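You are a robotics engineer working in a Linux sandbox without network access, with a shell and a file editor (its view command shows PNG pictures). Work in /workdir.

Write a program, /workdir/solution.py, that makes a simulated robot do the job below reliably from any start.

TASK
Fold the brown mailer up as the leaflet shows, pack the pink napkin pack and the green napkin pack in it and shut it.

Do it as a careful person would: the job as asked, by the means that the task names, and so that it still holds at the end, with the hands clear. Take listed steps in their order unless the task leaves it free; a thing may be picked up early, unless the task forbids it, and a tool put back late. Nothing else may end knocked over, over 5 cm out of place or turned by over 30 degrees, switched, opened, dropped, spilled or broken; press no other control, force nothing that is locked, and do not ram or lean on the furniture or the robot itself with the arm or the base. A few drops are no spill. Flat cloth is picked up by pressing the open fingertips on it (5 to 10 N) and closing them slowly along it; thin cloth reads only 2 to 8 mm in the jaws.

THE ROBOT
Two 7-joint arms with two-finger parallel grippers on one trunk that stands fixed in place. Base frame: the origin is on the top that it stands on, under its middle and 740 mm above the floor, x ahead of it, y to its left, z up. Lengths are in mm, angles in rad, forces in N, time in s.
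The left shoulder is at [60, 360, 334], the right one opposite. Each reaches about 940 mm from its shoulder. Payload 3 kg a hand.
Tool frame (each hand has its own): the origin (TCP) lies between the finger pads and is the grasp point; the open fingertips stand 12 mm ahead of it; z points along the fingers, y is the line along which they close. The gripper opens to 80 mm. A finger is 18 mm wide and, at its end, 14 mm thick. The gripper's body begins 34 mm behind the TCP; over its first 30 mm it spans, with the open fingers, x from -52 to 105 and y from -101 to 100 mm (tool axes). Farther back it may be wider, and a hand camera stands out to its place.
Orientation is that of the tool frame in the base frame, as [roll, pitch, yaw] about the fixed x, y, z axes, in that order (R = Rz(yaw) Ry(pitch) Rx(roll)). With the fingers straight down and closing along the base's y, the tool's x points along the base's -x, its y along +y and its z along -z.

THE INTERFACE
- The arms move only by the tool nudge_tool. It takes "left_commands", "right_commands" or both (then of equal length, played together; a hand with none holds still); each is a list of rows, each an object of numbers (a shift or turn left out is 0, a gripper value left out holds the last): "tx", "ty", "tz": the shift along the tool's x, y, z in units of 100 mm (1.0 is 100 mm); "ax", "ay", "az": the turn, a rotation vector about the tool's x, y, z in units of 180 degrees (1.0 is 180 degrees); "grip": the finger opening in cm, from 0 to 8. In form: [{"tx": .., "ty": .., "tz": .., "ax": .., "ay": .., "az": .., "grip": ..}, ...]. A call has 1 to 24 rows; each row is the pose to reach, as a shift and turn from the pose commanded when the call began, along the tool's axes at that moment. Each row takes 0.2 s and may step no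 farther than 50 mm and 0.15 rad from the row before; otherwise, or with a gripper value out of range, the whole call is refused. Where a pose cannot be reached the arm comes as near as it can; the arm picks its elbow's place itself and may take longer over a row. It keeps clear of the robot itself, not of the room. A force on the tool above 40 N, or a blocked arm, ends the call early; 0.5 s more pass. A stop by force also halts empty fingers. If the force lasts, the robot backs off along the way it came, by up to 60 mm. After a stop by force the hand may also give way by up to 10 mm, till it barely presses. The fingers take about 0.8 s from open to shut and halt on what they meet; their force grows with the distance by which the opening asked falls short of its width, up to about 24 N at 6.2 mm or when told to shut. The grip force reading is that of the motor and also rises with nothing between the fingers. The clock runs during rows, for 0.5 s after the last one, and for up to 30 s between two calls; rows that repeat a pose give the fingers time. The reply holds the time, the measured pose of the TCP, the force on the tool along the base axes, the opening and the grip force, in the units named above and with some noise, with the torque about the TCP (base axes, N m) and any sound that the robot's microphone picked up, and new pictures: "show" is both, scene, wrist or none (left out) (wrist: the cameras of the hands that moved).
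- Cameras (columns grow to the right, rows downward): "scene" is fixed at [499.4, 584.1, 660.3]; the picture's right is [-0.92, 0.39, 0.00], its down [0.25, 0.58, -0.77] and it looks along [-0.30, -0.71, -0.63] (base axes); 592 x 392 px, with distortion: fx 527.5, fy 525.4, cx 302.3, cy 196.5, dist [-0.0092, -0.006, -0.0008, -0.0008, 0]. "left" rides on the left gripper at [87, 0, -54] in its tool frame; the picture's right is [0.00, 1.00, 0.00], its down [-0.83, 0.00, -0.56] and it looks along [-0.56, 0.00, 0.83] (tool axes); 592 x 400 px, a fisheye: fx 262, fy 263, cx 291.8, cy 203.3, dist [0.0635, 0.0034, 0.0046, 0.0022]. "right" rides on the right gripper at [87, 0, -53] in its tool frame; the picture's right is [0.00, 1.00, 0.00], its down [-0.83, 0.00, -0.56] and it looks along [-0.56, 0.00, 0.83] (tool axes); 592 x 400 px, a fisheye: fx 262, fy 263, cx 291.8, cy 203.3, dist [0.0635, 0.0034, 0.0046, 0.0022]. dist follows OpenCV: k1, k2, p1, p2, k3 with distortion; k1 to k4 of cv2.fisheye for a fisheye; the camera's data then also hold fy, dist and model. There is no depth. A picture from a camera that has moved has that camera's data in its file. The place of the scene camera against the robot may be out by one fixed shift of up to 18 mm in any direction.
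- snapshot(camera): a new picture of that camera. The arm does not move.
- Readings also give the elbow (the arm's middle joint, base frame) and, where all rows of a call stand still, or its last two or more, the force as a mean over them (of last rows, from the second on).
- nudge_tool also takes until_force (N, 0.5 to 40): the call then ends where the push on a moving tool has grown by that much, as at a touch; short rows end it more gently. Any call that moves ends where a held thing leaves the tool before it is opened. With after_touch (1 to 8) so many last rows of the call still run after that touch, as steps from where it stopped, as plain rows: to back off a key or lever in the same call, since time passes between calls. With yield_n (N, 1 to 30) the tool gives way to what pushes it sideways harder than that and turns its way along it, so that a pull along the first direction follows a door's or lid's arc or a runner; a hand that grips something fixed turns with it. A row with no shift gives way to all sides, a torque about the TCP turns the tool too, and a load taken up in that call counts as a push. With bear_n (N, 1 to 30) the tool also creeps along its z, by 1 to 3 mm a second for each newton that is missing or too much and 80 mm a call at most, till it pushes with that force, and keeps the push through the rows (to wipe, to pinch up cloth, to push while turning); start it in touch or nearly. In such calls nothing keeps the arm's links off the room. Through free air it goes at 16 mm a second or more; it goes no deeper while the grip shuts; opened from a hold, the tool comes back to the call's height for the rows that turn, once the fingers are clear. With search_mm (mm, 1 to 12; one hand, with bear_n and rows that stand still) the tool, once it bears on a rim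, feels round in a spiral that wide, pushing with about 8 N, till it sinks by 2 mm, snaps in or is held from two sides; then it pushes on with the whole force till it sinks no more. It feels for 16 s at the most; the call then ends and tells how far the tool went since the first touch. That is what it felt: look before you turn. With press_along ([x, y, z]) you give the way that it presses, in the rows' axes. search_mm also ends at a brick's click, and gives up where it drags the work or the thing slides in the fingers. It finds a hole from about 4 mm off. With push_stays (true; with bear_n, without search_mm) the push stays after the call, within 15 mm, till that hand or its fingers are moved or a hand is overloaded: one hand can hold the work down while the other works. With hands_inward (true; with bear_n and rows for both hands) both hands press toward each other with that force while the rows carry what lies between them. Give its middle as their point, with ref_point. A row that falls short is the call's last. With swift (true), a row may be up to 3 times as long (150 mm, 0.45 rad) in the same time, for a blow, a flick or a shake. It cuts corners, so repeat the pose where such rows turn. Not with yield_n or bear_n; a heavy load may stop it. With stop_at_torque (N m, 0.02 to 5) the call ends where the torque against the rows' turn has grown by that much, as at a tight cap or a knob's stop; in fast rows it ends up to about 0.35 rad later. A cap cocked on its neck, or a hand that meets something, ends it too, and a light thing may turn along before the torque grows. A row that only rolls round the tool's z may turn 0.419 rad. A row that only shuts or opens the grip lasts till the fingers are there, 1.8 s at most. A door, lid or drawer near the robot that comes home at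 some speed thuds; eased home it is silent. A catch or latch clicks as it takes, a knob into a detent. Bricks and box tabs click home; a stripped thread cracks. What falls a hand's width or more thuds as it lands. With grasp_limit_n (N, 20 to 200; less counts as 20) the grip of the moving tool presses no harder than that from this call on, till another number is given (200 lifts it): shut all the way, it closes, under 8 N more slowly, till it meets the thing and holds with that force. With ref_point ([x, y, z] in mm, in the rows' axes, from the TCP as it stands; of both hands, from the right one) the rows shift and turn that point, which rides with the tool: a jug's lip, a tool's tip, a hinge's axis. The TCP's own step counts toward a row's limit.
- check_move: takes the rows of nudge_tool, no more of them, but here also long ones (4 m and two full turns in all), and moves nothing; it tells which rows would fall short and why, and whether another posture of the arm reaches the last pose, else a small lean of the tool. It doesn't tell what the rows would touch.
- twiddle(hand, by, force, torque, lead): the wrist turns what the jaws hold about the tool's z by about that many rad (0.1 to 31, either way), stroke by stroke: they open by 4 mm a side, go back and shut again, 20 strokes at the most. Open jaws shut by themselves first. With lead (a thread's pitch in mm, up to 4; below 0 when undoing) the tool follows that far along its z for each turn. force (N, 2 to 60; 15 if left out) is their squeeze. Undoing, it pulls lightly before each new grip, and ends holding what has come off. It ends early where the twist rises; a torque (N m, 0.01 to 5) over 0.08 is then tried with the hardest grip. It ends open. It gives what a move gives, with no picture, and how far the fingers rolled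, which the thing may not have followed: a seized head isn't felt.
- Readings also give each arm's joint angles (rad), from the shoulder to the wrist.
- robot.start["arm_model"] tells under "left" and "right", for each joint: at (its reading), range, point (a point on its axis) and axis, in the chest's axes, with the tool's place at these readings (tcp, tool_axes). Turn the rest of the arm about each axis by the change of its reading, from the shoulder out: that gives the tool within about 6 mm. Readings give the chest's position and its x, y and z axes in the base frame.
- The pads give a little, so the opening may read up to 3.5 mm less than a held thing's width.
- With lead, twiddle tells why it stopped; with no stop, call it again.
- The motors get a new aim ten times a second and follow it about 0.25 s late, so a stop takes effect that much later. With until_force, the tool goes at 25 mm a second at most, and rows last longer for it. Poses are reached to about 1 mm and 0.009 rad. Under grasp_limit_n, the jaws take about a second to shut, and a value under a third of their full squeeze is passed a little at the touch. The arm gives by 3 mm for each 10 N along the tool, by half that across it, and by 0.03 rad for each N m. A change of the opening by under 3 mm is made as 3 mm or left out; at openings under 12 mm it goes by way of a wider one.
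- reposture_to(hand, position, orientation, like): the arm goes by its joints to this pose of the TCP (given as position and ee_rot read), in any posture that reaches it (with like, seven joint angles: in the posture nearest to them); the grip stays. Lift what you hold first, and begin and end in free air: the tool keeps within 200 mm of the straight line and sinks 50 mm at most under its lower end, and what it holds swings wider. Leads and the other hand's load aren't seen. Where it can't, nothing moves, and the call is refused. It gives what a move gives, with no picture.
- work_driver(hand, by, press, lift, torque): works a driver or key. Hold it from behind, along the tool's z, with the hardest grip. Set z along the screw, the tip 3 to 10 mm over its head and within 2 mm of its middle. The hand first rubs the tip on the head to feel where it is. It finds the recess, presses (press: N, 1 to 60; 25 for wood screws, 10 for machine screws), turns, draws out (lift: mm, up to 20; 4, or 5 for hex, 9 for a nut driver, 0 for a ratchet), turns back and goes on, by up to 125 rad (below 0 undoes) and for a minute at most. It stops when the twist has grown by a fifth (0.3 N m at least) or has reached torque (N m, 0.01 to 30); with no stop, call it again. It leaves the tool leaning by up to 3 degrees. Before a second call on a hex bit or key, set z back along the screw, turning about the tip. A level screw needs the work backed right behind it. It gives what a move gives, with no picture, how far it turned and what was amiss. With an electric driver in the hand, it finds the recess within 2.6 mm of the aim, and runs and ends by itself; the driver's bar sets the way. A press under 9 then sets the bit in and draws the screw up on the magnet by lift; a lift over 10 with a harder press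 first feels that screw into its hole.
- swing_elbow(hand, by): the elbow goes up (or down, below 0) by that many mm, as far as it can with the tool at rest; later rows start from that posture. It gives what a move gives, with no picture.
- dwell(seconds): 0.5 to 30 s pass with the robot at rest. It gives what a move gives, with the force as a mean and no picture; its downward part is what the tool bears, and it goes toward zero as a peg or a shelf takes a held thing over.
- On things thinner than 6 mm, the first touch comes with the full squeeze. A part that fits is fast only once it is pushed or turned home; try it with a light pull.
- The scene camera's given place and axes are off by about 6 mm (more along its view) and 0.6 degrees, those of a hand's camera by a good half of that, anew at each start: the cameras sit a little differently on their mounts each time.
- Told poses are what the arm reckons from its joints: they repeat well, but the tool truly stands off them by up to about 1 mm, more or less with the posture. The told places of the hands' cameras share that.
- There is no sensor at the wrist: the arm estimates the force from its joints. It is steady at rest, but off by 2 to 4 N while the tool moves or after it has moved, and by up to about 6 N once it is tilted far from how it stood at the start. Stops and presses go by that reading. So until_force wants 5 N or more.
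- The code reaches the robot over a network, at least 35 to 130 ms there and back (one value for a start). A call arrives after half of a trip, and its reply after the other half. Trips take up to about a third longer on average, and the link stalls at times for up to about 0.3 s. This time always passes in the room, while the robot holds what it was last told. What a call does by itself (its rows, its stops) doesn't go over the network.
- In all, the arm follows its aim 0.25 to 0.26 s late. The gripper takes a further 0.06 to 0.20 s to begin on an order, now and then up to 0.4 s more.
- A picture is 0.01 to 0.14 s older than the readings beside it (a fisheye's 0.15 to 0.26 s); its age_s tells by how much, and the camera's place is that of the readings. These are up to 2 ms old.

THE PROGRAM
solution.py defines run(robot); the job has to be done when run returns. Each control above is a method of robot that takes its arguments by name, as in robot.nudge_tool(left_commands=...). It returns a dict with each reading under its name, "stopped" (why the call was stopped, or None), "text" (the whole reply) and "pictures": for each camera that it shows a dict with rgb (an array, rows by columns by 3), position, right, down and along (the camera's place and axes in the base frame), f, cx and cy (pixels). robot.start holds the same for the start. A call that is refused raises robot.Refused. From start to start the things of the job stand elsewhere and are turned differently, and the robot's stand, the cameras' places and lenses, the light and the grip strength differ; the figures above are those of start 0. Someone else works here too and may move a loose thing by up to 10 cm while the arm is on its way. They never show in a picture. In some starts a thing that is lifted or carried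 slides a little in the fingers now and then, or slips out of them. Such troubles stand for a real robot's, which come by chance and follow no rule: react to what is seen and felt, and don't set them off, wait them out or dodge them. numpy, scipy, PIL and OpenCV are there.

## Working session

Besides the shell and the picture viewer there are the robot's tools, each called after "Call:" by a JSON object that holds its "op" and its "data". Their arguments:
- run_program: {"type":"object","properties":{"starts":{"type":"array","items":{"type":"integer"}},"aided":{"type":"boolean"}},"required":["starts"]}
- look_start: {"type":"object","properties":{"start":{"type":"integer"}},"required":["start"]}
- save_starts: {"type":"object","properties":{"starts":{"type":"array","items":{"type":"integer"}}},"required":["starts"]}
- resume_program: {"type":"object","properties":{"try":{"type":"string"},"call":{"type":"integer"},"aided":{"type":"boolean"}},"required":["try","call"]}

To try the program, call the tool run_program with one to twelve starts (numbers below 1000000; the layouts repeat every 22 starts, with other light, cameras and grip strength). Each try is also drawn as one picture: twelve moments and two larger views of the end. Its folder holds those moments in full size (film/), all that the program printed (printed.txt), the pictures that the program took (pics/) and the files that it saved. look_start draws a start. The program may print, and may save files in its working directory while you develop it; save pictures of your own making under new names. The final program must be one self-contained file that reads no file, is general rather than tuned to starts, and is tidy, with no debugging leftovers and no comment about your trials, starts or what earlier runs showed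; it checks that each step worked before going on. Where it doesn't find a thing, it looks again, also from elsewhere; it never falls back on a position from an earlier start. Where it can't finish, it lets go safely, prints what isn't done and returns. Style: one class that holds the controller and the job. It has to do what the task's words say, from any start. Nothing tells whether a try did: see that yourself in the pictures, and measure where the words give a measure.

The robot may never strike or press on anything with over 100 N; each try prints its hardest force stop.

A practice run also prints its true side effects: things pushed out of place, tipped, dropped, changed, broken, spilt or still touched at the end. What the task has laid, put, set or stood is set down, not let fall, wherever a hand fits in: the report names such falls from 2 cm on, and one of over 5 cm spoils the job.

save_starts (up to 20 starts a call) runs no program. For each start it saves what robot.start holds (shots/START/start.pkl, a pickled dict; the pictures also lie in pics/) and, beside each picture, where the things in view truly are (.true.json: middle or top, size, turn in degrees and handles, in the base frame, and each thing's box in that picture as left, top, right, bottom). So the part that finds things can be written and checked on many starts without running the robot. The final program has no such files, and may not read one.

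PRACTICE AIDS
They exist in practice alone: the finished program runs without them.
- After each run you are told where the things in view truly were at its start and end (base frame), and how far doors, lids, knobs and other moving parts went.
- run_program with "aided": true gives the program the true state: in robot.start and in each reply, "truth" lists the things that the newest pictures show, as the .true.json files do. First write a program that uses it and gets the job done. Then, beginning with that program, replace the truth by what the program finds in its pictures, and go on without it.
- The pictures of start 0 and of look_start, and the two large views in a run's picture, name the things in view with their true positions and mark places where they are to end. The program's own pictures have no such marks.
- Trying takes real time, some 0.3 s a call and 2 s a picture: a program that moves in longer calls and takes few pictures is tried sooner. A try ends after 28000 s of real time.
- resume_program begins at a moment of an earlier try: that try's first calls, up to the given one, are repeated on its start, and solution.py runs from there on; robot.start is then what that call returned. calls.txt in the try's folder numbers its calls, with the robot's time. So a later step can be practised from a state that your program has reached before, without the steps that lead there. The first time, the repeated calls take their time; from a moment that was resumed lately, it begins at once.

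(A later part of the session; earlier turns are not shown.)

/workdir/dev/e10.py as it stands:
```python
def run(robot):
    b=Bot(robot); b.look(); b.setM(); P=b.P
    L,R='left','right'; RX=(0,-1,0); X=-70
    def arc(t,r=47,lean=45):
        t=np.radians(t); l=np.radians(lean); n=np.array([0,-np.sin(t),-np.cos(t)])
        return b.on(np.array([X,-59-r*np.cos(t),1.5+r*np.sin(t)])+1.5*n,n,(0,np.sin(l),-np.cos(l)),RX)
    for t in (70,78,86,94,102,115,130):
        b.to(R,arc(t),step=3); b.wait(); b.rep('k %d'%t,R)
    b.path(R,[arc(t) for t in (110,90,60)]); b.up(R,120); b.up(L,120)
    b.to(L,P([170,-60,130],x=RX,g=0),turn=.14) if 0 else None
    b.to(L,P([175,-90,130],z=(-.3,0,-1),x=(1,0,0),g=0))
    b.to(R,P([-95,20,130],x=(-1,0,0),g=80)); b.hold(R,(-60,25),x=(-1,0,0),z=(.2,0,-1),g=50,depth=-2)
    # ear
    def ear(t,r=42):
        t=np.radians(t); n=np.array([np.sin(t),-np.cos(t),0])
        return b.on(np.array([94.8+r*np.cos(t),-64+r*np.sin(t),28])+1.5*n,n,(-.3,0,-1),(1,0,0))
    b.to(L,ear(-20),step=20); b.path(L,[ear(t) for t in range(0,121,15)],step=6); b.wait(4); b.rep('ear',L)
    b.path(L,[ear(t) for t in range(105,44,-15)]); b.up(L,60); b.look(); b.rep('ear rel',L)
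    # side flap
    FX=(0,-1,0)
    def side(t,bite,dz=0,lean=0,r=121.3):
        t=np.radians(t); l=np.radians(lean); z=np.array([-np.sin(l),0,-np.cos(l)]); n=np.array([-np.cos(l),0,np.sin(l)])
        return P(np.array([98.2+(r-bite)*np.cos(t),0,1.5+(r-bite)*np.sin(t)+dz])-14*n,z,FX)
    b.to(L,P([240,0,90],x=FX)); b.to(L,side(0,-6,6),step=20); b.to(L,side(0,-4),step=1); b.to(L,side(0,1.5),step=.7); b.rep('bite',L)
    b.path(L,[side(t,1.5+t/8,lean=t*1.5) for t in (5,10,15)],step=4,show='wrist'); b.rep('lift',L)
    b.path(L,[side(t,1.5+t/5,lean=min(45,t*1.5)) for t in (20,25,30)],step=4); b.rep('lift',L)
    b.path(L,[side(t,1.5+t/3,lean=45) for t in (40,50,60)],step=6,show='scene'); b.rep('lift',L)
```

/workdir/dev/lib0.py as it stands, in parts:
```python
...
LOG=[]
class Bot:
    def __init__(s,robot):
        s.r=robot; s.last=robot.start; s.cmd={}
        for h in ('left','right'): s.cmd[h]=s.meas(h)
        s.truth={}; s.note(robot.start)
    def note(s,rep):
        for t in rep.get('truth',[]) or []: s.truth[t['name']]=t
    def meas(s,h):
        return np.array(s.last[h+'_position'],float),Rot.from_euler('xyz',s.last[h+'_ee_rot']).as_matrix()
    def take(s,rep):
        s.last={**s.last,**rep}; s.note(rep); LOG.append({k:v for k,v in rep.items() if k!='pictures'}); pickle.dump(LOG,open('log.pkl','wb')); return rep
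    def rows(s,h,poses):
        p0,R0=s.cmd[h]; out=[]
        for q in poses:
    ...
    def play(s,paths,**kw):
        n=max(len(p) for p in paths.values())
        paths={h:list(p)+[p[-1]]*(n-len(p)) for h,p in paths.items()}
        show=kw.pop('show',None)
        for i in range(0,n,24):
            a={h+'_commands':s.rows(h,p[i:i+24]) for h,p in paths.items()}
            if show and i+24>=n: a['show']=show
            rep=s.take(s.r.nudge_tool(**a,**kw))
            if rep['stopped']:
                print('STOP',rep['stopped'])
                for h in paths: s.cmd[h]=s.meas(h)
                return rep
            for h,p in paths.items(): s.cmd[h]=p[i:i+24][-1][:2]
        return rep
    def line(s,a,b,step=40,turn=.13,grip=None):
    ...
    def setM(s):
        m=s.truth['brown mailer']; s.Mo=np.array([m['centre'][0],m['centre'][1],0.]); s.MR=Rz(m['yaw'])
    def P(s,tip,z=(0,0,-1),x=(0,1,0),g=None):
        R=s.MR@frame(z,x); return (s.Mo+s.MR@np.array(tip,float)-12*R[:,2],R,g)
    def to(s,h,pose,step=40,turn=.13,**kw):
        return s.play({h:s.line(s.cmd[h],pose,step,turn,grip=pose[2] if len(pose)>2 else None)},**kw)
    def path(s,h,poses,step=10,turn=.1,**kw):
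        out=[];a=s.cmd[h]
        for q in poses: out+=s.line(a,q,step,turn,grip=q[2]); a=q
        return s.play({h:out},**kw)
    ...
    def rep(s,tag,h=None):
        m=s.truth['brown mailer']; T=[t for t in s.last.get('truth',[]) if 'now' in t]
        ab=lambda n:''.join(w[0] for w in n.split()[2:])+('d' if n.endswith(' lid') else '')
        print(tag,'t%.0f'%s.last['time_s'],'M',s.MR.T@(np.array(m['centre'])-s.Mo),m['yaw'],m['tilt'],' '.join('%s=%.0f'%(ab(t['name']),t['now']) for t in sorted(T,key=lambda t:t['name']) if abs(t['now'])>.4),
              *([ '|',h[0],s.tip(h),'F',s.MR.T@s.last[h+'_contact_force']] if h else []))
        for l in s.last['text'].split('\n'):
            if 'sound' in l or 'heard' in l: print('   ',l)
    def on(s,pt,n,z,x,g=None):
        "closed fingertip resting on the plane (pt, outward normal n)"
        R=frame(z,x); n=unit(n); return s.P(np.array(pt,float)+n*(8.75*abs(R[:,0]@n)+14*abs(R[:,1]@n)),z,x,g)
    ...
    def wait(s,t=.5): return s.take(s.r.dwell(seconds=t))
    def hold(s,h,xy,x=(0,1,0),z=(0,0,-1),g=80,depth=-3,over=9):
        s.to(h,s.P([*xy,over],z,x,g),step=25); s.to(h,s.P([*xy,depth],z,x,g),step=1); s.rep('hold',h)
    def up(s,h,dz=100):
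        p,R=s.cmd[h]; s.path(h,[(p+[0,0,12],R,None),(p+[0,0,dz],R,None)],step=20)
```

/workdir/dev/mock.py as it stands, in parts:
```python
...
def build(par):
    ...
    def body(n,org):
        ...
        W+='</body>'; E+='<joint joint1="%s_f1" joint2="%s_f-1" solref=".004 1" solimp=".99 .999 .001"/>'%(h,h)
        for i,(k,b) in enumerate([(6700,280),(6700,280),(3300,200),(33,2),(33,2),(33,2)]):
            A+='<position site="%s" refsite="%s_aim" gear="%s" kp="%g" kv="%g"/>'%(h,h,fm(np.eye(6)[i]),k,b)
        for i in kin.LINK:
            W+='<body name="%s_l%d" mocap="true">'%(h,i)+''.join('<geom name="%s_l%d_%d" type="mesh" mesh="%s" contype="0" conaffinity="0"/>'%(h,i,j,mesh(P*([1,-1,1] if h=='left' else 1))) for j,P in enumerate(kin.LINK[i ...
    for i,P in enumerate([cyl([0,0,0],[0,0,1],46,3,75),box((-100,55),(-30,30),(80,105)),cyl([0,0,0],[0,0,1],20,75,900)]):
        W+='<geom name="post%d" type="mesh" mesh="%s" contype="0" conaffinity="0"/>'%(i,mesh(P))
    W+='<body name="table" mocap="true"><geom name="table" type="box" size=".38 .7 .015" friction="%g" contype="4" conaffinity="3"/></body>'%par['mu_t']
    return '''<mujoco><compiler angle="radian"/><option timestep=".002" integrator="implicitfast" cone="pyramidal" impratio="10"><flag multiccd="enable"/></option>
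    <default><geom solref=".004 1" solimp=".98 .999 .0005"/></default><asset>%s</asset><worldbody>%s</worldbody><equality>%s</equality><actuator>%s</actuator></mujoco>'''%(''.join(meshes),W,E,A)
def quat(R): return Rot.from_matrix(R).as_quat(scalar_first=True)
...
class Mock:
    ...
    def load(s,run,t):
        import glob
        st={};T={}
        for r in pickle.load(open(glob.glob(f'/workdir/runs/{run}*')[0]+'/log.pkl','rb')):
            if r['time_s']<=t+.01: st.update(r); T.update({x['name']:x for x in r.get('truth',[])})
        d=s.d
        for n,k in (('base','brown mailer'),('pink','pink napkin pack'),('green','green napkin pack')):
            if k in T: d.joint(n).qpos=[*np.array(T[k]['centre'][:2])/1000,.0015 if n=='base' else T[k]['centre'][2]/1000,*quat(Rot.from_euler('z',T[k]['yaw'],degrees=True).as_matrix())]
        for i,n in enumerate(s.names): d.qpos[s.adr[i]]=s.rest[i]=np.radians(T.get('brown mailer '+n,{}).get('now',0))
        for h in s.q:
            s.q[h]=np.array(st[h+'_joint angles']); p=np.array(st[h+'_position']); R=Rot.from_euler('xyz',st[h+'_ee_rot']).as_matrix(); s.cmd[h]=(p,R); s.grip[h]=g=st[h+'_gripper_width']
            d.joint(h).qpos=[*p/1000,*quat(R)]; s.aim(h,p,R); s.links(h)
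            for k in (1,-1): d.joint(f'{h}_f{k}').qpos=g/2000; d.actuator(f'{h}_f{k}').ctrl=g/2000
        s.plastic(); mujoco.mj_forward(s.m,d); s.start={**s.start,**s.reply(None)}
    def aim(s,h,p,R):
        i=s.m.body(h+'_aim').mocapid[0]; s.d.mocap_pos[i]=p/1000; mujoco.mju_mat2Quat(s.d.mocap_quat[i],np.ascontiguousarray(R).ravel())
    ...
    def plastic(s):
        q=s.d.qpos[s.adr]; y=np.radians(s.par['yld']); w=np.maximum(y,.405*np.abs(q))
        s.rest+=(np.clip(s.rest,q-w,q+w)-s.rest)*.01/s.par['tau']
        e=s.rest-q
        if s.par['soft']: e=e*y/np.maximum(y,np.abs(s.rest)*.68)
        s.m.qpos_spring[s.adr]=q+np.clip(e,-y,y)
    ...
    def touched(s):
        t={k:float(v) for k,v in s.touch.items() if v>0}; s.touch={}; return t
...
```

```bash
cd /workdir/dev; sed -i "s/if r\['time_s'\]<=t+.01/if r.get('time_s',0)<=t+.01/" mock.py; python3 -c "
import pickle
L=pickle.load(open('../runs/016_start18/log.pkl','rb')); print(L[0].keys(), L[0]['text'][:300], L[-1].keys())"; python3 mock.py 18 016 149
```

```text
dict_keys(['stopped', 'text', 'taken', 'truth']) taken dict_keys(['stopped', 'text', 'taken', 'truth'])
k 70 t2 M [0.  0.  1.5] 84.0 0 fw=80 lfe=-1 rbe=1 rfe=-1 rlw=1 rwt=1 | r [-70.  -83.9  42.4] F [0. 0. 0.]
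k 78 t4 M [0.  0.  1.5] 84.0 0 fw=80 lfe=-1 rbe=1 rfe=-1 rlw=1 rwt=1 | r [-70.  -77.4  45.6] F [0. 0. 0.]
k 86 t5 M [0.4 4.2 1.5] 83.3 0 fw=81 lfe=-1 rbe=1 rfe=-1 rlw=1 rwt=1 | r [-70.  -70.4  47.8] F [ 0.  -0.1  0.1]
k 94 t7 M [ 1.5 10.6  1.5] 82.2 0 fw=81 lfe=-1 rbe=1 rfe=-1 rlw=1 rwt=1 | r [-70.  -63.   48.9] F [ 0.  -0.1  0. ]
k 102 t9 M [ 2.7 17.1  1.5] 81.1 0 fw=81 lfe=-1 rbe=1 rfe=-1 rlw=1 rwt=1 | r [-70.  -55.4  48.8] F [ 0.  -0.1  0.1]
k 115 t11 M [ 5.3 27.   1.5] 79.4 0 fw=81 lfe=-1 rbe=1 rfe=-1 rlw=1 rwt=1 | r [-70.  -43.2  46. ] F [ 0.  -0.1  0.1]
k 130 t13 M [ 8.2 36.8  1.5] 77.9 0 fw=81 lfe=-1 rbe=1 rfe=-1 rlw=1 rwt=1 | r [-70.  -30.5  39. ] F [ 0.  -0.1  0. ]
STOP stopped (right hand): force 40 N
hold t28 M [ 5.9 32.6  1.5] 78.3 0 fw=80 lfe=-1 rbe=1 rfe=-1 rlw=1 rwt=1 | r [-61.3  23.7  13.7] F [0.  0.  0.8]
ear t39 M [-30.   48.1   1.5] 95.3 0 fw=80 lfe=-1 rbe=1 rfe=-1 rlw=1 rwt=1 | l [ 87.4 -19.7  28. ] F [0. 0. 0.]
ear rel t42 M [-30.   48.1   1.5] 95.4 0 fw=80 lfe=-1 rbe=1 rfe=-1 rlw=1 rwt=1 | l [136.7 -46.6  88. ] F [0. 0. 0.]
bite t51 M [-30.   48.2   1.5] 95.4 0 fw=80 lfe=-1 rbe=1 rfe=-1 rlw=1 rwt=1 | l [232.    0.    1.5] F [0. 0. 0.]
lift t53 M [-30.   48.2   1.5] 95.4 0 fw=80 lfe=-1 rbe=1 rfe=-1 rlw=1 rwt=1 | l [225.    0.   26.7] F [0. 0. 0.]
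lift t55 M [-30.   48.2   1.5] 95.4 0 fw=80 lfe=-1 rbe=1 rfe=-1 rlw=1 rwt=1 | l [206.7   0.   48.5] F [0. 0. 0.]
lift t58 M [-30.   48.2   1.5] 95.4 0 fw=80 lfe=-1 rbe=1 rfe=-1 rlw=1 rwt=1 | l [158.  -0.  78.] F [0. 0. 0.]
real 10.233206510543823
```

```bash
cd /workdir/dev; python3 - <<'E'
s=open('lib0.py').read()
s=s.replace("""        s.truth={}; s.note(robot.start)""","""        s.truth={}; s.note(robot.start)
        if robot.start['time_s']>0 and not hasattr(robot,'rest'):
            import glob
            for f in sorted(glob.glob('/workdir/runs/*/log.pkl'))[::-1]:
                old=pickle.load(open(f,'rb')); k=[i for i,r in enumerate(old) if r.get('time_s')==robot.start['time_s'] and r['left_position']==robot.start['left_position'] and 'cmd' in r]
                if k:
                    LOG.extend(old[:k[0]+1]); s.cmd=dict(old[k[0]]['cmd']); print('cmd from',f)
                    for r in LOG: s.note(r)
                    break""")
s=s.replace("""LOG.append({k:v for k,v in rep.items() if k!='pictures'}); pickle.dump(LOG,open('log.pkl','wb')); return rep""","""LOG.append({k:v for k,v in rep.items() if k!='pictures'}); s.save(); return rep
    def save(s):
        LOG[-1]['cmd']=dict(s.cmd)
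        if not hasattr(s.r,'rest'): pickle.dump(LOG,open('log.pkl','wb'))""")
s=s.replace("""                for h in paths: s.cmd[h]=s.meas(h)
                return rep
            for h,p in paths.items(): s.cmd[h]=p[i:i+24][-1][:2]""","""                for h in paths: s.cmd[h]=s.meas(h)
                s.save(); return rep
            for h,p in paths.items(): s.cmd[h]=p[i:i+24][-1][:2]
            s.save()""")
open('lib0.py','w').write(s)
s=open('mock.py').read()
s=s.replace("s.plastic(); mujoco.mj_forward(s.m,d); s.start=","""for h,c in st.get('cmd',{}).items(): s.cmd[h]=c; s.aim(h,*c)
        s.plastic(); mujoco.mj_forward(s.m,d); s.start=""")
open('mock.py','w').write(s)
s=open('lib0.py').read()
s=s.replace("        if robot.start['time_s']>0 and not","        if hasattr(robot,'rest'): s.cmd=dict(robot.cmd)\n        if robot.start['time_s']>0 and not")
open('lib0.py','w').write(s)
s=open('e10.py').read()
s=s.replace("    for t in (70,","    b.up(L,30); b.cmd[L]=b.meas(L); b.hold(L,(65,25))\n    for t in (70,")
s=s.replace("b.to(R,P([-95,20,130],x=(-1,0,0),g=80)); b.hold(R,(-60,25),x=(-1,0,0),z=(.2,0,-1),g=50,depth=-2)","b.to(R,P([-45,52,130],x=(-1,0,0),z=(.25,0,-1),g=40)); b.hold(R,(-45,52),x=(-1,0,0),z=(.25,0,-1),g=40,depth=-1,over=12)")
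s+='''    b.path(L,[side(t,1.5+t/3,lean=45) for t in (70,80)],step=6,show='scene'); b.rep('lift',L)
'''
open('e10.py','w').write(s)
E
cat lib0.py e10.py > ../solution.py; python3 mock.py 18 016 149
```

```text
hold t5 M [0.  0.  1.5] 84.0 0 fw=80 lfe=-1 rbe=1 rfe=-1 rlw=1 rwt=1 | l [65. 25.  3.] F [-0.1 -0.1 20. ]
k 70 t7 M [0.  0.  1.5] 84.0 0 fw=80 lfe=-1 rbe=1 rfe=-1 rlw=1 rwt=1 | r [-70.  -83.9  42.4] F [0. 0. 0.]
k 78 t8 M [0.  0.  1.5] 84.0 0 fw=80 lfe=-1 rbe=1 rfe=-1 rlw=1 rwt=1 | r [-70.  -77.4  45.6] F [0. 0. 0.]
k 86 t10 M [-0.4  3.   1.5] 83.1 0 fw=82 lfe=-1 rbe=1 rfe=-1 rlw=1 rwt=1 | r [-70.  -70.5  47.9] F [-0.  -0.5  0.2]
k 94 t12 M [-0.5  8.8  1.5] 81.3 0 fw=82 lfe=-1 rbe=1 rfe=-1 rlw=1 rwt=1 | r [-70.  -63.1  49. ] F [-0.  -0.6  0.3]
k 102 t13 M [-0.5 14.4  1.5] 79.4 0 fw=82 lfe=-1 rbe=1 rfe=-1 rlw=1 rwt=1 | r [-70.  -55.5  48.9] F [-0.  -0.7  0.3]
k 115 t15 M [ 0.8 24.   1.5] 76.9 0 fw=82 lfe=-1 rbe=1 rfe=-1 rlw=1 rwt=1 | r [-70.  -43.4  46.1] F [-0.1 -0.7  0.3]
k 130 t17 M [ 3.1 33.2  1.5] 74.5 0 fw=82 lfe=-1 rbe=1 rfe=-1 rlw=1 rwt=1 | r [-70.  -30.7  39.1] F [-0.1 -0.6  0.4]
STOP stopped (right hand): force 41 N
hold t33 M [ 1.4 35.4  1.5] 73.9 0 fw=80 lfe=-1 rbe=1 rfe=-1 rlw=1 rwt=1 | r [-46.6  50.4  11.9] F [-0.1 -0.1  0.8]
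ear t44 M [-24.2  70.4   1.5] 84.2 0 fw=80 lfe=-1 rbe=1 rfe=-1 rlw=1 rwt=1 | l [ 87.5 -19.8  28. ] F [ 0.  -0.1  0.1]
ear rel t48 M [-24.2  70.6   1.5] 84.2 0 fw=80 lfe=-1 rbe=1 rfe=-1 rlw=1 rwt=1 | l [136.7 -46.6  88. ] F [0. 0. 0.]
bite t56 M [-24.2  71.2   1.5] 84.2 0 fw=80 lfe=-1 rbe=1 rfe=-1 rlw=1 rwt=1 | l [232.   -0.    1.5] F [0. 0. 0.]
lift t58 M [-24.1  71.4   1.5] 84.2 0 fw=80 lfe=-1 rbe=1 rfe=-1 rlw=1 rwt=1 | l [225.   -0.   26.7] F [0. 0. 0.]
lift t60 M [-24.1  71.6   1.5] 84.2 0 fw=80 lfe=-1 rbe=1 rfe=-1 rlw=1 rwt=1 | l [206.7  -0.   48.5] F [0. 0. 0.]
lift t63 M [-24.1  71.8   1.5] 84.2 0 fw=80 lfe=-1 rbe=1 rfe=-1 rlw=1 rwt=1 | l [158.  -0.  78.] F [0. 0. 0.]
lift t65 M [-24.1  71.9   1.5] 84.2 0 fw=80 lfe=-1 rbe=1 rfe=-1 rlw=1 rwt=1 | l [124.3  -0.   83.3] F [0. 0. 0.]
real 10.302851915359497
```

View /workdir/v/s.png

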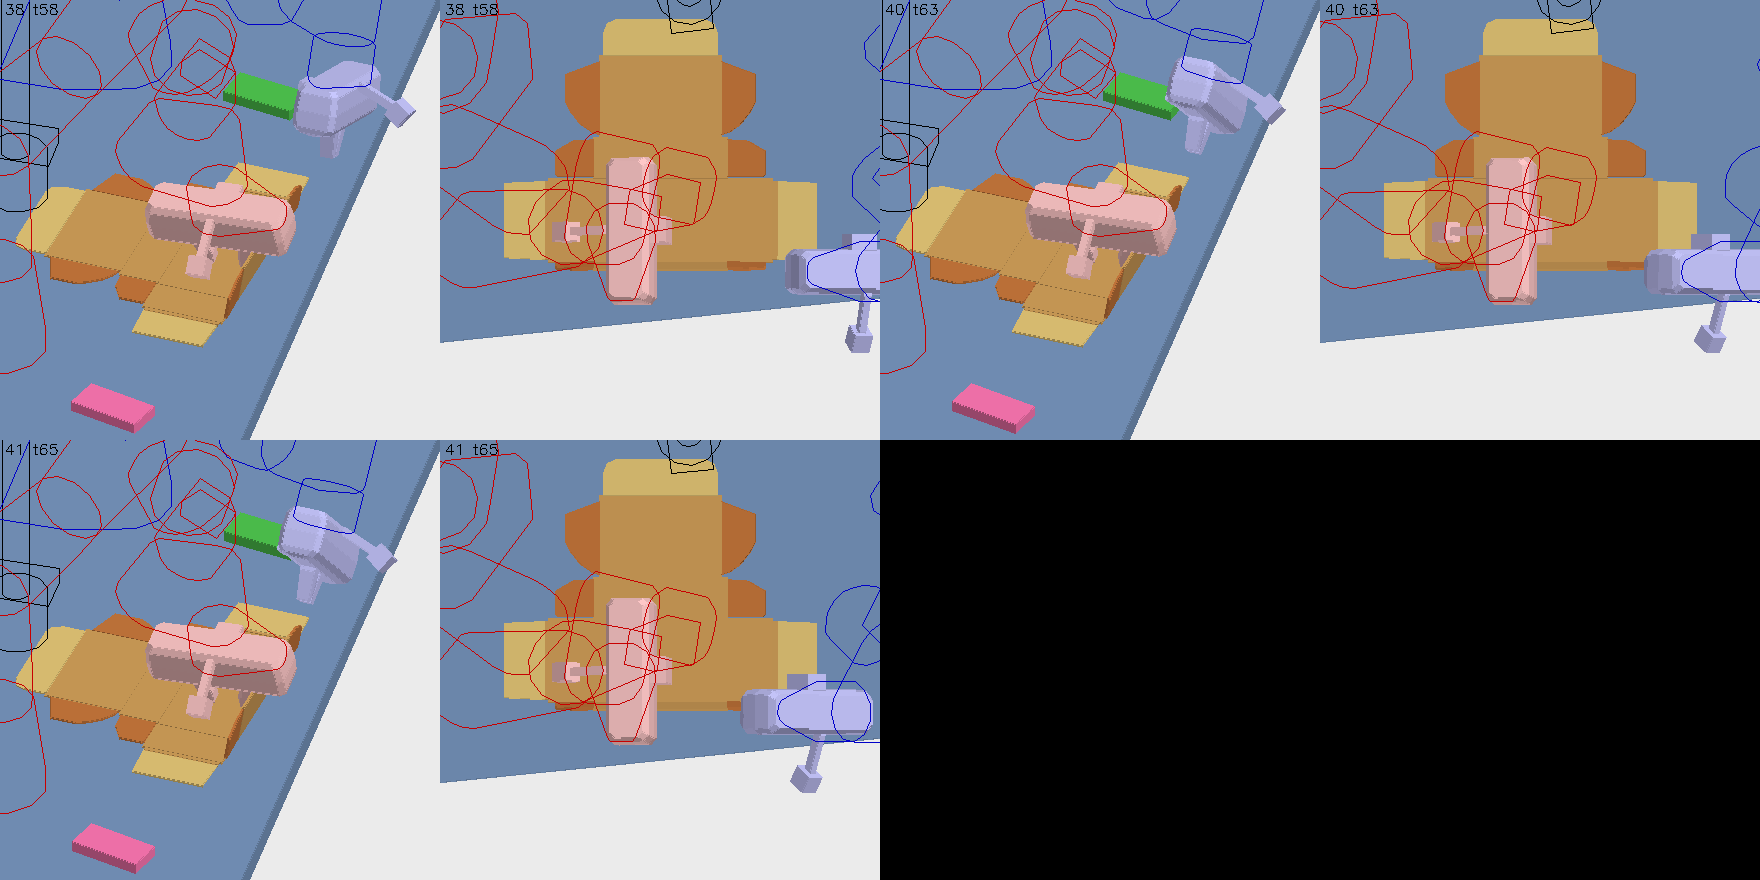

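```bash
cd /workdir/dev; cat > t1.py <<'E'
import mock,mujoco,numpy as np,time
ns={}; exec(open('lib0.py').read(),ns)
for cone,imp,nos in ((0,1,3),(0,10,3),(0,1,10),(1,10,3),(1,1,3)):
    t0=time.time(); r=mock.Mock(18); o=r.m.opt; o.cone=cone;o.impratio=imp;o.noslip_iterations=nos; b=ns['Bot'](r); b.setM(); P=b.P; L='left'
    b.to(L,P([0,45,150])); b.to(L,P([0,45,9]),step=20); b.to(L,P([0,45,1.5]),step=1)
    b.to(L,P([0,15,1.5]),step=2); b.rep(str((cone,imp,nos)),L)
    b.to(L,P([0,15,-3]),step=1); r.d.body('base').xfrc_applied[1]=6; b.wait(5); b.rep('   6N',L); print(time.time()-t0)
E
python3 t1.py
```

```text
(0, 1, 3) t10 M [ -2.  -20.2   1.5] 85.9 0  | l [-0. 15.  3.] F [-0.   0.2  5.1]
   6N t17 M [16660.9  1321.5  -814.3] -104.4 83  | l [ 0.2 15.  -0. ] F [1.5 0.  9.9]
3.2061901092529297
(0, 10, 3) t10 M [ -1.9 -14.5   1.5] 86.0 0  | l [-0.  15.1  3. ] F [-0.   0.6  5.1]
   6N t17 M [670772.3  47671.5 -57328.7] -146.1 26 bw=-1 low=-1 row=-1 | l [ 0.3 15.   0. ] F [2.1 0.2 9.9]
2.849123001098633
(0, 1, 10) t10 M [ -2.1 -20.3   1.5] 86.1 0  | l [-0. 15.  3.] F [-0.   0.3  3.9]
   6N t17 M [96026.2  6975.9 -8117.1] -135.2 50  | l [ 0.3 15.1 -0. ] F [1.7 0.4 9.9]
3.120934009552002
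(1, 10, 3) t10 M [ -0.  -21.2   1.5] 86.0 0  | l [-0.  15.3  3. ] F [-0.   1.9  4.9]
   6N t17 M [  0.2 -21.1   1.5] 86.0 0  | l [ 0.3 15.1  3. ] F [ 1.8  0.5 19.6]
4.575085163116455
(1, 1, 3) t10 M [  0.  -21.6   1.5] 86.1 0  | l [-0.  15.2  3. ] F [0.  1.  4.9]
   6N t17 M [  0.  -21.7   1.5] 86.1 0  | l [ 0.4 15.   3. ] F [ 2.9  0.2 19.7]
4.235810041427612
```

```bash
cd /workdir/dev; sed -i 's/cone="pyramidal"/cone="elliptic"/' mock.py; python3 mock.py 18 016 149
```

```text
hold t5 M [0.  0.  1.5] 84.0 0 fw=80 lfe=-1 rbe=1 rfe=-1 rlw=1 rwt=1 | l [65.  25.   2.9] F [ 0.  -0.1 19.6]
k 70 t7 M [0.  0.  1.5] 84.0 0 fw=80 lfe=-1 rbe=1 rfe=-1 rlw=1 rwt=1 | r [-70.  -83.9  42.4] F [0. 0. 0.]
k 78 t8 M [0.  0.  1.5] 84.0 0 fw=80 lfe=-1 rbe=1 rfe=-1 rlw=1 rwt=1 | r [-70.  -77.4  45.6] F [0. 0. 0.]
k 86 t10 M [0.4 0.9 1.4] 83.2 0 fw=83 lfe=-1 rbe=1 rfe=-1 rlw=1 rwt=1 | r [-70.  -70.7  48. ] F [-0.1 -1.2  0.2]
k 94 t12 M [1.6 5.4 1.4] 80.7 0 fw=84 lfe=-1 rbe=1 rfe=-1 rlw=1 rwt=1 | r [-70.  -63.3  49.1] F [-0.2 -1.6  0.2]
k 102 t13 M [ 3.2 10.   1.5] 77.9 0 fw=84 lfe=-1 rbe=1 rfe=-1 rlw=1 rwt=1 | r [-70.1 -55.7  49. ] F [-0.4 -1.4  0.7]
k 115 t15 M [ 2.6 15.7  1.5] 74.3 0 fw=86 lfe=-1 rbe=1 rfe=-1 rlw=1 rwt=1 | r [-70.1 -43.8  46.2] F [-0.6 -2.6  0.5]
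k 130 t17 M [ 3.9 26.8  1.4] 70.1 0 fw=84 lfe=-1 rbe=1 rfe=-1 rlw=1 rwt=1 | r [-70.1 -31.   39.3] F [-0.6 -1.9  0.4]
STOP stopped (right hand): force 40 N
hold t34 M [ 4.2 27.1  1.5] 70.1 0 fw=80 lfe=-1 rbe=1 rfe=-1 rlw=1 rwt=1 | r [-46.7  50.2  10.8] F [ 0.  -0.2  1. ]
ear t45 M [-4.2 36.3  1.5] 71.9 0 fw=80 lfe=-1 rbe=1 rfe=-1 rlw=1 rwt=1 | l [ 87.4 -19.7  28. ] F [0. 0. 0.]
ear rel t48 M [-4.2 36.3  1.5] 71.9 0 fw=80 lfe=-1 rbe=1 rfe=-1 rlw=1 rwt=1 | l [136.7 -46.6  88. ] F [0. 0. 0.]
bite t57 M [-4.1 36.2  1.5] 71.9 0 fw=80 lfe=-1 rbe=1 rfe=-1 rlw=1 rwt=1 | l [232.   -0.    1.5] F [0. 0. 0.]
lift t59 M [-4.1 36.2  1.5] 71.9 0 fw=80 lfe=-1 rbe=1 rfe=-1 rlw=1 rwt=1 | l [225.   -0.   26.7] F [0. 0. 0.]
lift t61 M [-4.1 36.2  1.5] 71.9 0 fw=80 lfe=-1 rbe=1 rfe=-1 rlw=1 rwt=1 | l [206.7  -0.   48.5] F [0. 0. 0.]
lift t64 M [-4.1 36.2  1.5] 71.9 0 fw=80 lfe=-1 rbe=1 rfe=-1 rlw=1 rwt=1 | l [158.  -0.  78.] F [0. 0. 0.]
lift t65 M [-4.1 36.2  1.5] 71.9 0 fw=80 lfe=-1 rbe=1 rfe=-1 rlw=1 rwt=1 | l [124.3  -0.   83.3] F [0. 0. 0.]
real 13.072003841400146
```

```bash
cd /workdir/dev; cat > t1.py <<'E'
import mock,mujoco,numpy as np,time
ns={}; exec(open('lib0.py').read(),ns)
r=mock.Mock(18); r.load('016',149); b=ns['Bot'](r); b.setM(); L='left'
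b.up(L,30); b.cmd[L]=b.meas(L); b.hold(L,(65,25)); m,d=r.m,r.d; f=np.zeros(6)
for k in range(6):
    mujoco.mj_step(m,d); o=[]
    for i,c in enumerate(d.contact[:d.ncon]):
        n=m.geom(c.geom1).name+'|'+m.geom(c.geom2).name; mujoco.mj_contactForce(m,d,i,f)
        if f[0]>.3: o.append('%s %.1f %.3f'%(n,f[0],c.dist*1000))
    print(d.ncon,d.solver_niter[0],o)
E
python3 t1.py
```

```text
hold t5 M [0.  0.  1.5] 84.0 0 fw=80 lfe=-1 rbe=1 rfe=-1 rlw=1 rwt=1 | l [65.  25.   2.9] F [ 0.  -0.1 19.6]
48 5 ['base|left_f-1 2.5 -0.028', 'base|left_f-1 2.4 -0.028', 'base|left_f-1 2.4 -0.028', 'base|left_f-1 2.5 -0.028', 'base|table 2.0 -0.020', 'base|table 1.8 -0.018', 'base|table 3.2 -0.025', 'base|table 1.3 -0.006', 'back wall|table 2.8 -0.024', 'back wall|table 1.2 -0.007', 'table|right back ear 0.7 -0.021', 'right outer wall|left_f1 2.5 -0.041', 'right outer wall|left_f1 2.5 -0.041', 'right outer wall|left_f1 2.4 -0.041', 'right outer wall|left_f1 2.4 -0.041', 'right outer wall|table 1.2 -0.020', 'right outer wall|table 0.5 -0.010', 'right outer wall|table 1.9 -0.025', 'right outer wall|table 1.1 -0.014', 'right wall top|table 0.5 -0.014', 'left outer wall|table 0.8 -0.006']
48 5 ['base|left_f-1 2.5 -0.028', 'base|left_f-1 2.4 -0.028', 'base|left_f-1 2.4 -0.028', 'base|left_f-1 2.5 -0.028', 'base|table 2.0 -0.020', 'base|table 1.8 -0.017', 'base|table 3.2 -0.025', 'base|table 1.3 -0.007', 'back wall|table 2.8 -0.024', 'back wall|table 1.2 -0.007', 'table|right back ear 0.7 -0.020', 'right outer wall|left_f1 2.4 -0.041', 'right outer wall|left_f1 2.5 -0.041', 'right outer wall|left_f1 2.4 -0.041', 'right outer wall|left_f1 2.4 -0.041', 'right outer wall|table 1.2 -0.020', 'right outer wall|table 0.5 -0.010', 'right outer wall|table 1.9 -0.025', 'right outer wall|table 1.1 -0.015',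 'right wall top|table 0.5 -0.014', 'left outer wall|table 0.8 -0.007']
46 3 ['base|left_f-1 2.5 -0.028', 'base|left_f-1 2.4 -0.028', 'base|left_f-1 2.4 -0.028', 'base|left_f-1 2.5 -0.028', 'base|table 2.0 -0.020', 'base|table 1.8 -0.017', 'base|table 3.2 -0.025', 'base|table 1.3 -0.007', 'back wall|table 2.8 -0.025', 'back wall|table 1.2 -0.008', 'table|right back ear 0.7 -0.021', 'right outer wall|left_f1 2.4 -0.041', 'right outer wall|left_f1 2.5 -0.041', 'right outer wall|left_f1 2.4 -0.041', 'right outer wall|left_f1 2.4 -0.041', 'right outer wall|table 1.2 -0.020', 'right outer wall|table 0.5 -0.010', 'right outer wall|table 1.9 -0.025', 'right outer wall|table 1.1 -0.015', 'right wall top|table 0.5 -0.014', 'left outer wall|table 0.8 -0.007']
45 3 ['base|left_f-1 2.5 -0.028', 'base|left_f-1 2.4 -0.028', 'base|left_f-1 2.4 -0.028', 'base|left_f-1 2.5 -0.028', 'base|table 2.0 -0.019', 'base|table 1.8 -0.017', 'base|table 3.2 -0.025', 'base|table 1.4 -0.008', 'back wall|table 2.8 -0.025', 'back wall|table 1.2 -0.008', 'table|right back ear 0.7 -0.021', 'right outer wall|left_f1 2.4 -0.041', 'right outer wall|left_f1 2.5 -0.041', 'right outer wall|left_f1 2.4 -0.041', 'right outer wall|left_f1 2.4 -0.041', 'right outer wall|table 1.2 -0.019', 'right outer wall|table 0.5 -0.009', 'right outer wall|table 1.9 -0.025', 'right outer wall|table 1.1 -0.015', 'right wall top|table 0.5 -0.015', 'left outer wall|table 0.8 -0.008']
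42 5 ['base|left_f-1 2.5 -0.027', 'base|left_f-1 2.5 -0.027', 'base|left_f-1 2.5 -0.027', 'base|left_f-1 2.5 -0.027', 'base|table 2.1 -0.019', 'base|table 1.8 -0.017', 'base|table 3.1 -0.026', 'base|table 1.2 -0.009', 'back wall|table 2.9 -0.025', 'back wall|table 1.3 -0.009', 'table|right back ear 1.0 -0.021', 'table|left back ear 0.5 -0.005', 'right outer wall|left_f1 2.4 -0.041', 'right outer wall|left_f1 2.5 -0.041', 'right outer wall|left_f1 2.4 -0.041', 'right outer wall|left_f1 2.4 -0.041', 'right outer wall|table 1.2 -0.019', 'right outer wall|table 0.5 -0.009', 'right outer wall|table 1.8 -0.026', 'right outer wall|table 1.1 -0.015', 'right wall top|table 0.5 -0.015', 'left outer wall|table 0.7 -0.009']
48 7 ['base|left_f-1 2.4 -0.019', 'base|left_f-1 2.6 -0.019', 'base|left_f-1 2.6 -0.019', 'base|left_f-1 2.4 -0.019', 'base|table 2.0 -0.018', 'base|table 1.7 -0.015', 'base|table 3.2 -0.039', 'base|table 1.4 -0.022', 'back wall|table 2.8 -0.038', 'back wall|table 1.3 -0.022', 'table|right back ear 0.7 -0.034', 'right outer wall|left_f1 2.4 -0.035', 'right outer wall|left_f1 2.4 -0.035', 'right outer wall|left_f1 2.5 -0.035', 'right outer wall|left_f1 2.5 -0.035', 'right outer wall|table 1.2 -0.018', 'right outer wall|table 0.5 -0.006', 'right outer wall|table 1.9 -0.039', 'right outer wall|table 1.1 -0.026', 'right wall top|table 0.5 -0.025', 'left outer wall|table 0.8 -0.022']
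```

```bash
cd /workdir/dev; sed -i 's/cone="elliptic" impratio="10"/cone="elliptic" impratio="10" noslip_iterations="4"/' mock.py; python3 mock.py 18 016 149 | head -9;  sed -i 's/solref=".004 1" solimp=".98 .999 .0005"/solref=".006 1" solimp=".98 .999 .0005" margin=".0004" gap="0"/' mock.py;  python3 mock.py 18 016 149 | head -9
```

```text
hold t5 M [0.  0.  1.5] 84.0 0 fw=80 lfe=-1 rbe=1 rfe=-1 rlw=1 rwt=1 | l [65.  25.   2.9] F [ 0.1 -0.1 19.6]
k 70 t7 M [0.  0.  1.5] 84.0 0 fw=80 lfe=-1 rbe=1 rfe=-1 rlw=1 rwt=1 | r [-70.  -83.9  42.4] F [0. 0. 0.]
k 78 t8 M [0.  0.  1.5] 84.0 0 fw=80 lfe=-1 rbe=1 rfe=-1 rlw=1 rwt=1 | r [-70.  -77.4  45.6] F [0. 0. 0.]
k 86 t10 M [0.4 1.  1.4] 83.3 0 fw=83 lfe=-1 rbe=1 rfe=-1 rlw=1 rwt=1 | r [-70.  -70.7  48.1] F [-0.1 -1.3  0.7]
k 94 t12 M [1.7 5.6 1.4] 80.8 0 fw=84 lfe=-1 rbe=1 rfe=-1 rlw=1 rwt=1 | r [-70.  -63.3  49.1] F [-0.2 -1.6  0.5]
k 102 t13 M [ 3.3 10.1  1.4] 78.1 0 fw=84 lfe=-1 rbe=1 rfe=-1 rlw=1 rwt=1 | r [-70.1 -55.8  49. ] F [-0.5 -1.5  0.3]
k 115 t15 M [ 2.9 15.8  1.4] 74.9 0 fw=87 lfe=-1 rbe=1 rfe=-1 rlw=1 rwt=1 | r [-70.1 -43.9  46.3] F [-0.2 -2.9  0.4]
k 130 t17 M [ 5.9 27.   1.4] 70.4 0 fw=83 lfe=-1 rbe=1 rfe=-1 rlw=1 rwt=1 | r [-70.  -31.   39.2] F [-0.3 -1.6  0.8]
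STOP stopped (right hand): force 40 N
hold t5 M [0.  0.  2.3] 84.0 0 fw=80 lfe=-1 rbe=1 rfe=-1 rlw=1 rwt=1 | l [65.  25.   4.5] F [ 0.2 -0.1 24.4]
k 70 t7 M [0.  0.  2.3] 84.0 0 fw=80 lfe=-1 rbe=1 rfe=-1 rlw=1 rwt=1 | r [-70.  -83.9  42.4] F [0. 0. 0.]
k 78 t8 M [0.1 0.  2.3] 84.0 0 fw=80 lfe=-1 rbe=1 rfe=-1 rlw=1 rwt=1 | r [-70.  -77.4  45.6] F [0. 0. 0.]
k 86 t10 M [0.4 0.2 2.2] 83.4 0 fw=86 lfe=-1 rbe=1 rfe=-1 rlw=1 rwt=1 | r [-70.  -70.8  48. ] F [-0.1 -2.2  0.3]
k 94 t12 M [1.4 1.7 2.2] 80.9 0 fw=87 lfe=-1 rbe=1 rfe=-1 rlw=1 rwt=1 | r [-70.  -63.7  49.5] F [-0.3 -3.   1.7]
k 102 t13 M [2.6 5.2 2.1] 77.6 0 fw=86 lfe=-1 rbe=1 rfe=-1 rlw=1 rwt=1 | r [-70.1 -56.1  49. ] F [-0.4 -2.7  1.3]
k 115 t15 M [ 1.8 13.8  2.1] 74.8 0 bw=1 fw=89 lfe=-1 rbe=1 rfe=-1 rlw=1 rwt=1 | r [-70.1 -44.2  46.6] F [-0.7 -3.9  1.5]
k 130 t17 M [ 2.2 24.3  2. ] 71.5 0 fw=87 lfe=-1 rbe=1 rfe=-1 rlw=1 rwt=1 | r [-70.2 -31.5  39.4] F [-0.9 -3.5  1.4]
STOP stopped (right hand): force 40 N
```

```bash
cd /workdir/dev; sed -i 's/solref=".006 1" solimp=".98 .999 .0005" margin=".0004" gap="0"/solref=".004 1" solimp=".98 .999 .0005"/' mock.py; cat > t1.py <<'E'
import mock,mujoco,numpy as np,time
ns={}; exec(open('lib0.py').read(),ns)
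r=mock.Mock(18); r.load('016',149); b=ns['Bot'](r); b.setM(); L='left';R='right'
b.up(L,30); b.cmd[L]=b.meas(L); b.hold(L,(65,25)); m,d=r.m,r.d; f=np.zeros(6)
RX=(0,-1,0); X=-70
def arc(t,r=47,lean=45):
    t=np.radians(t); l=np.radians(lean); n=np.array([0,-np.sin(t),-np.cos(t)])
    return b.on(np.array([X,-59-r*np.cos(t),1.5+r*np.sin(t)])+1.5*n,n,(0,np.sin(l),-np.cos(l)),RX)
b.to(R,arc(78)); r.touched()
step0=mujoco.mj_step; K=[0]
def step(m,d,n):
    for k in range(n):
        step0(m,d); K[0]+=1
        if 300<K[0]<312 or K[0]%60==0:
            o={}
            for i,c in enumerate(d.contact[:d.ncon]):
                nn=m.geom(c.geom1).name+'|'+m.geom(c.geom2).name; mujoco.mj_contactForce(m,d,i,f)
                o[nn]=o.get(nn,0)+f[0]
            print(K[0],d.solver_niter[0],np.round(d.qvel[:3]*1000,1),np.round(d.qvel[3:6],2),{k:round(float(v),1) for k,v in o.items() if v>1})
mujoco.mj_step=step
b.to(R,arc(94),step=3); b.rep('k',R); print(r.touched())
E
python3 t1.py
```

```text
hold t5 M [0.  0.  1.5] 84.0 0 fw=80 lfe=-1 rbe=1 rfe=-1 rlw=1 rwt=1 | l [65.  25.   2.9] F [ 0.1 -0.1 19.6]
60 13 [-0.1 -0.   0.6] [ 0.  0. -0.] {'base|left_f-1': 9.9, 'base|table': 8.5, 'back wall|table': 4.0, 'right outer wall|left_f1': 9.7, 'right outer wall|table': 4.7}
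120 9 [-0.1  0.  -0.3] [ 0. -0. -0.] {'base|left_f-1': 9.9, 'base|table': 8.1, 'back wall|table': 4.1, 'right outer wall|left_f1': 9.7, 'right outer wall|table': 4.7}
180 14 [-8.1  0.8 -0.1] [-0.3 -0.  -0. ] {'base|left_f-1': 11.6, 'base|table': 9.5, 'back wall|table': 7.6, 'table|right back ear': 2.3, 'right outer wall|left_f1': 15.1, 'right outer wall|table': 2.3, 'right wall top|table': 1.1, 'left outer wall|table': 4.6}
240 16 [ 0.5 -0.2  4.6] [ 0.1 -0.  -0. ] {'base|left_f-1': 12.5, 'base|table': 9.4, 'front wall|right_f-1': 1.8, 'back wall|table': 5.6, 'table|right back ear': 1.2, 'right outer wall|left_f1': 14.5, 'right outer wall|table': 7.3, 'right wall top|table': 1.5}
300 21 [-19.    2.2  18.3] [-1.   0.3 -0. ] {'base|left_f-1': 4.4, 'base|table': 2.6, 'front wall|right_f-1': 1.5, 'back wall|table': 1.8, 'right outer wall|table': 1.0}
301 17 [-13.3   1.    4.4] [-0.5  0.  -0. ] {'base|left_f-1': 21.8, 'base|table': 16.5, 'front wall|right_f-1': 1.7, 'back wall|table': 8.6, 'table|right back ear': 2.2, 'right outer wall|left_f1': 20.1, 'right outer wall|table': 9.8, 'right wall top|table': 1.6, 'left outer wall|table': 1.6}
302 16 [-10.5   1.1   1.2] [-0.3 -0.1 -0. ] {'base|left_f-1': 14.5, 'base|table': 10.2, 'front wall|right_f-1': 1.9, 'back wall|table': 6.7, 'table|right back ear': 1.4, 'right outer wall|left_f1': 15.9, 'right outer wall|table': 7.3, 'right wall top|table': 1.3}
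303 16 [-8.5  0.8 -4. ] [-0.1 -0.1 -0. ] {'base|left_f-1': 11.7, 'base|table': 3.6, 'front wall|right_f-1': 2.1, 'back wall|table': 2.9, 'right outer wall|table': 1.3}
304 16 [-31.4  -6.1  11.7] [ 0.4  0.3 -0.2] {'base|table': 2.0, 'front wall|right_f-1': 2.3, 'right outer wall|left_f1': 5.0, 'right outer wall|table': 1.4}
305 15 [-3.6 -0.7  1.2] [ 0.1  0.  -0. ] {'base|left_f-1': 17.1, 'base|table': 13.6, 'front wall|right_f-1': 2.4, 'back wall|table': 7.7, 'table|right back ear': 1.7, 'right outer wall|left_f1': 20.6, 'right outer wall|table': 8.9, 'right wall top|table': 1.5, 'left outer wall|table': 1.0}
306 14 [-1.3 -0.2 -5.1] [-0.1 -0.1 -0. ] {'base|left_f-1': 11.2, 'base|table': 8.8, 'front wall|right_f-1': 2.5, 'back wall|table': 5.6, 'table|right back ear': 1.6, 'right outer wall|left_f1': 15.4, 'right outer wall|table': 6.3, 'right wall top|table': 1.0}
307 17 [-0.3 -0.4 -1.8] [-0.  -0.1 -0. ] {'base|left_f-1': 9.0, 'base|table': 6.8, 'front wall|right_f-1': 2.6, 'back wall|table': 4.5, 'table|right back ear': 1.4, 'right outer wall|left_f1': 12.8, 'right outer wall|table': 5.1}
308 14 [-4.3 -0.   2.6] [ 0. -0. -0.] {'base|table': 3.3, 'front wall|right_f-1': 2.7, 'back wall|table': 1.4, 'right outer wall|left_f1': 10.3, 'right outer wall|table': 4.0, 'right wall top|table': 1.0}
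309 15 [ 1.1 -0.4  0.2] [ 0.2 -0.1 -0. ] {'base|left_f-1': 15.7, 'base|table': 7.2, 'front wall|right_f-1': 2.6, 'back wall|table': 4.9, 'right outer wall|left_f1': 7.0, 'right outer wall|table': 4.9}
310 13 [ 1.7 -0.2  3.2] [ 0.2 -0.1 -0. ] {'base|left_f-1': 13.0, 'base|table': 6.2, 'front wall|right_f-1': 2.4, 'back wall|table': 4.3, 'right outer wall|left_f1': 6.9, 'right outer wall|table': 4.4}
311 14 [ 2.2 -0.1  3.4] [ 0.2 -0.1 -0. ] {'base|left_f-1': 9.0, 'base|table': 7.8, 'front wall|right_f-1': 2.7, 'back wall|table': 4.4, 'right outer wall|left_f1': 10.9, 'right outer wall|table': 4.9}
360 17 [-3.7  0.3  5.2] [-0.1  0.  -0. ] {'base|table': 8.7, 'front wall|right_f-1': 2.8, 'back wall|table': 3.4, 'table|right back ear': 2.0, 'right outer wall|left_f1': 19.9, 'right outer wall|table': 6.5, 'right wall top|table': 1.4}
420 13 [ 4.2 -0.5 11.1] [ 0.1 -0.  -0. ] {'base|left_f-1': 11.4, 'base|table': 9.3, 'front wall|right_f-1': 3.5, 'back wall|table': 6.8, 'right outer wall|left_f1': 9.6, 'right outer wall|table': 3.3, 'left outer wall|table': 3.1}
480 16 [ 0.8  6.6 -6.6] [-0.6 -0.1 -0.1] {'front wall|right_f-1': 2.2, 'left outer wall|table': 1.7}
540 15 [-9.3  1.3  6. ] [-0.1 -0.1  0. ] {'base|left_f-1': 40.6, 'base|table': 22.8, 'front wall|right_f-1': 2.8, 'back wall|table': 13.7, 'table|right back ear': 2.2, 'table|left back ear': 1.3, 'right outer wall|left_f1': 18.1, 'right outer wall|table': 12.1, 'right wall top|table': 1.9, 'left outer wall|table': 3.1}
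600 12 [ 0.8 -0.  -2.5] [ 0.2 -0.1  0. ] {'base|left_f-1': 6.5, 'base|table': 10.4, 'front wall|right_f-1': 2.7, 'back wall|table': 5.8, 'table|right back ear': 1.6, 'right outer wall|left_f1': 23.2, 'right outer wall|table': 8.1, 'right wall top|table': 1.4}
660 13 [ 2.3 -0.2  6.3] [ 0.2 -0.   0. ] {'base|left_f-1': 6.4, 'base|table': 9.2, 'front wall|right_f-1': 2.6, 'back wall|table': 4.2, 'right outer wall|left_f1': 12.1, 'right outer wall|table': 4.8, 'left outer wall|table': 1.1}
720 14 [-9.   1.2  5.6] [-0.2 -0.  -0. ] {'base|left_f-1': 13.5, 'base|table': 13.8, 'front wall|right_f-1': 1.7, 'back wall|table': 7.7, 'table|right back ear': 1.7, 'right outer wall|left_f1': 22.6, 'right outer wall|table': 8.5, 'right wall top|table': 1.5}
k t7 M [1.3 5.2 1.4] 81.5 0 fw=84 lfe=-1 rbe=1 rfe=-1 rlw=1 rwt=1 | r [-70.1 -63.4  49.1] F [-0.3 -1.7  0.5]
{'base|left_f': 15.2, 'front wall|right_f': 3.3, 'left_f|right outer wall': 9.8}
```

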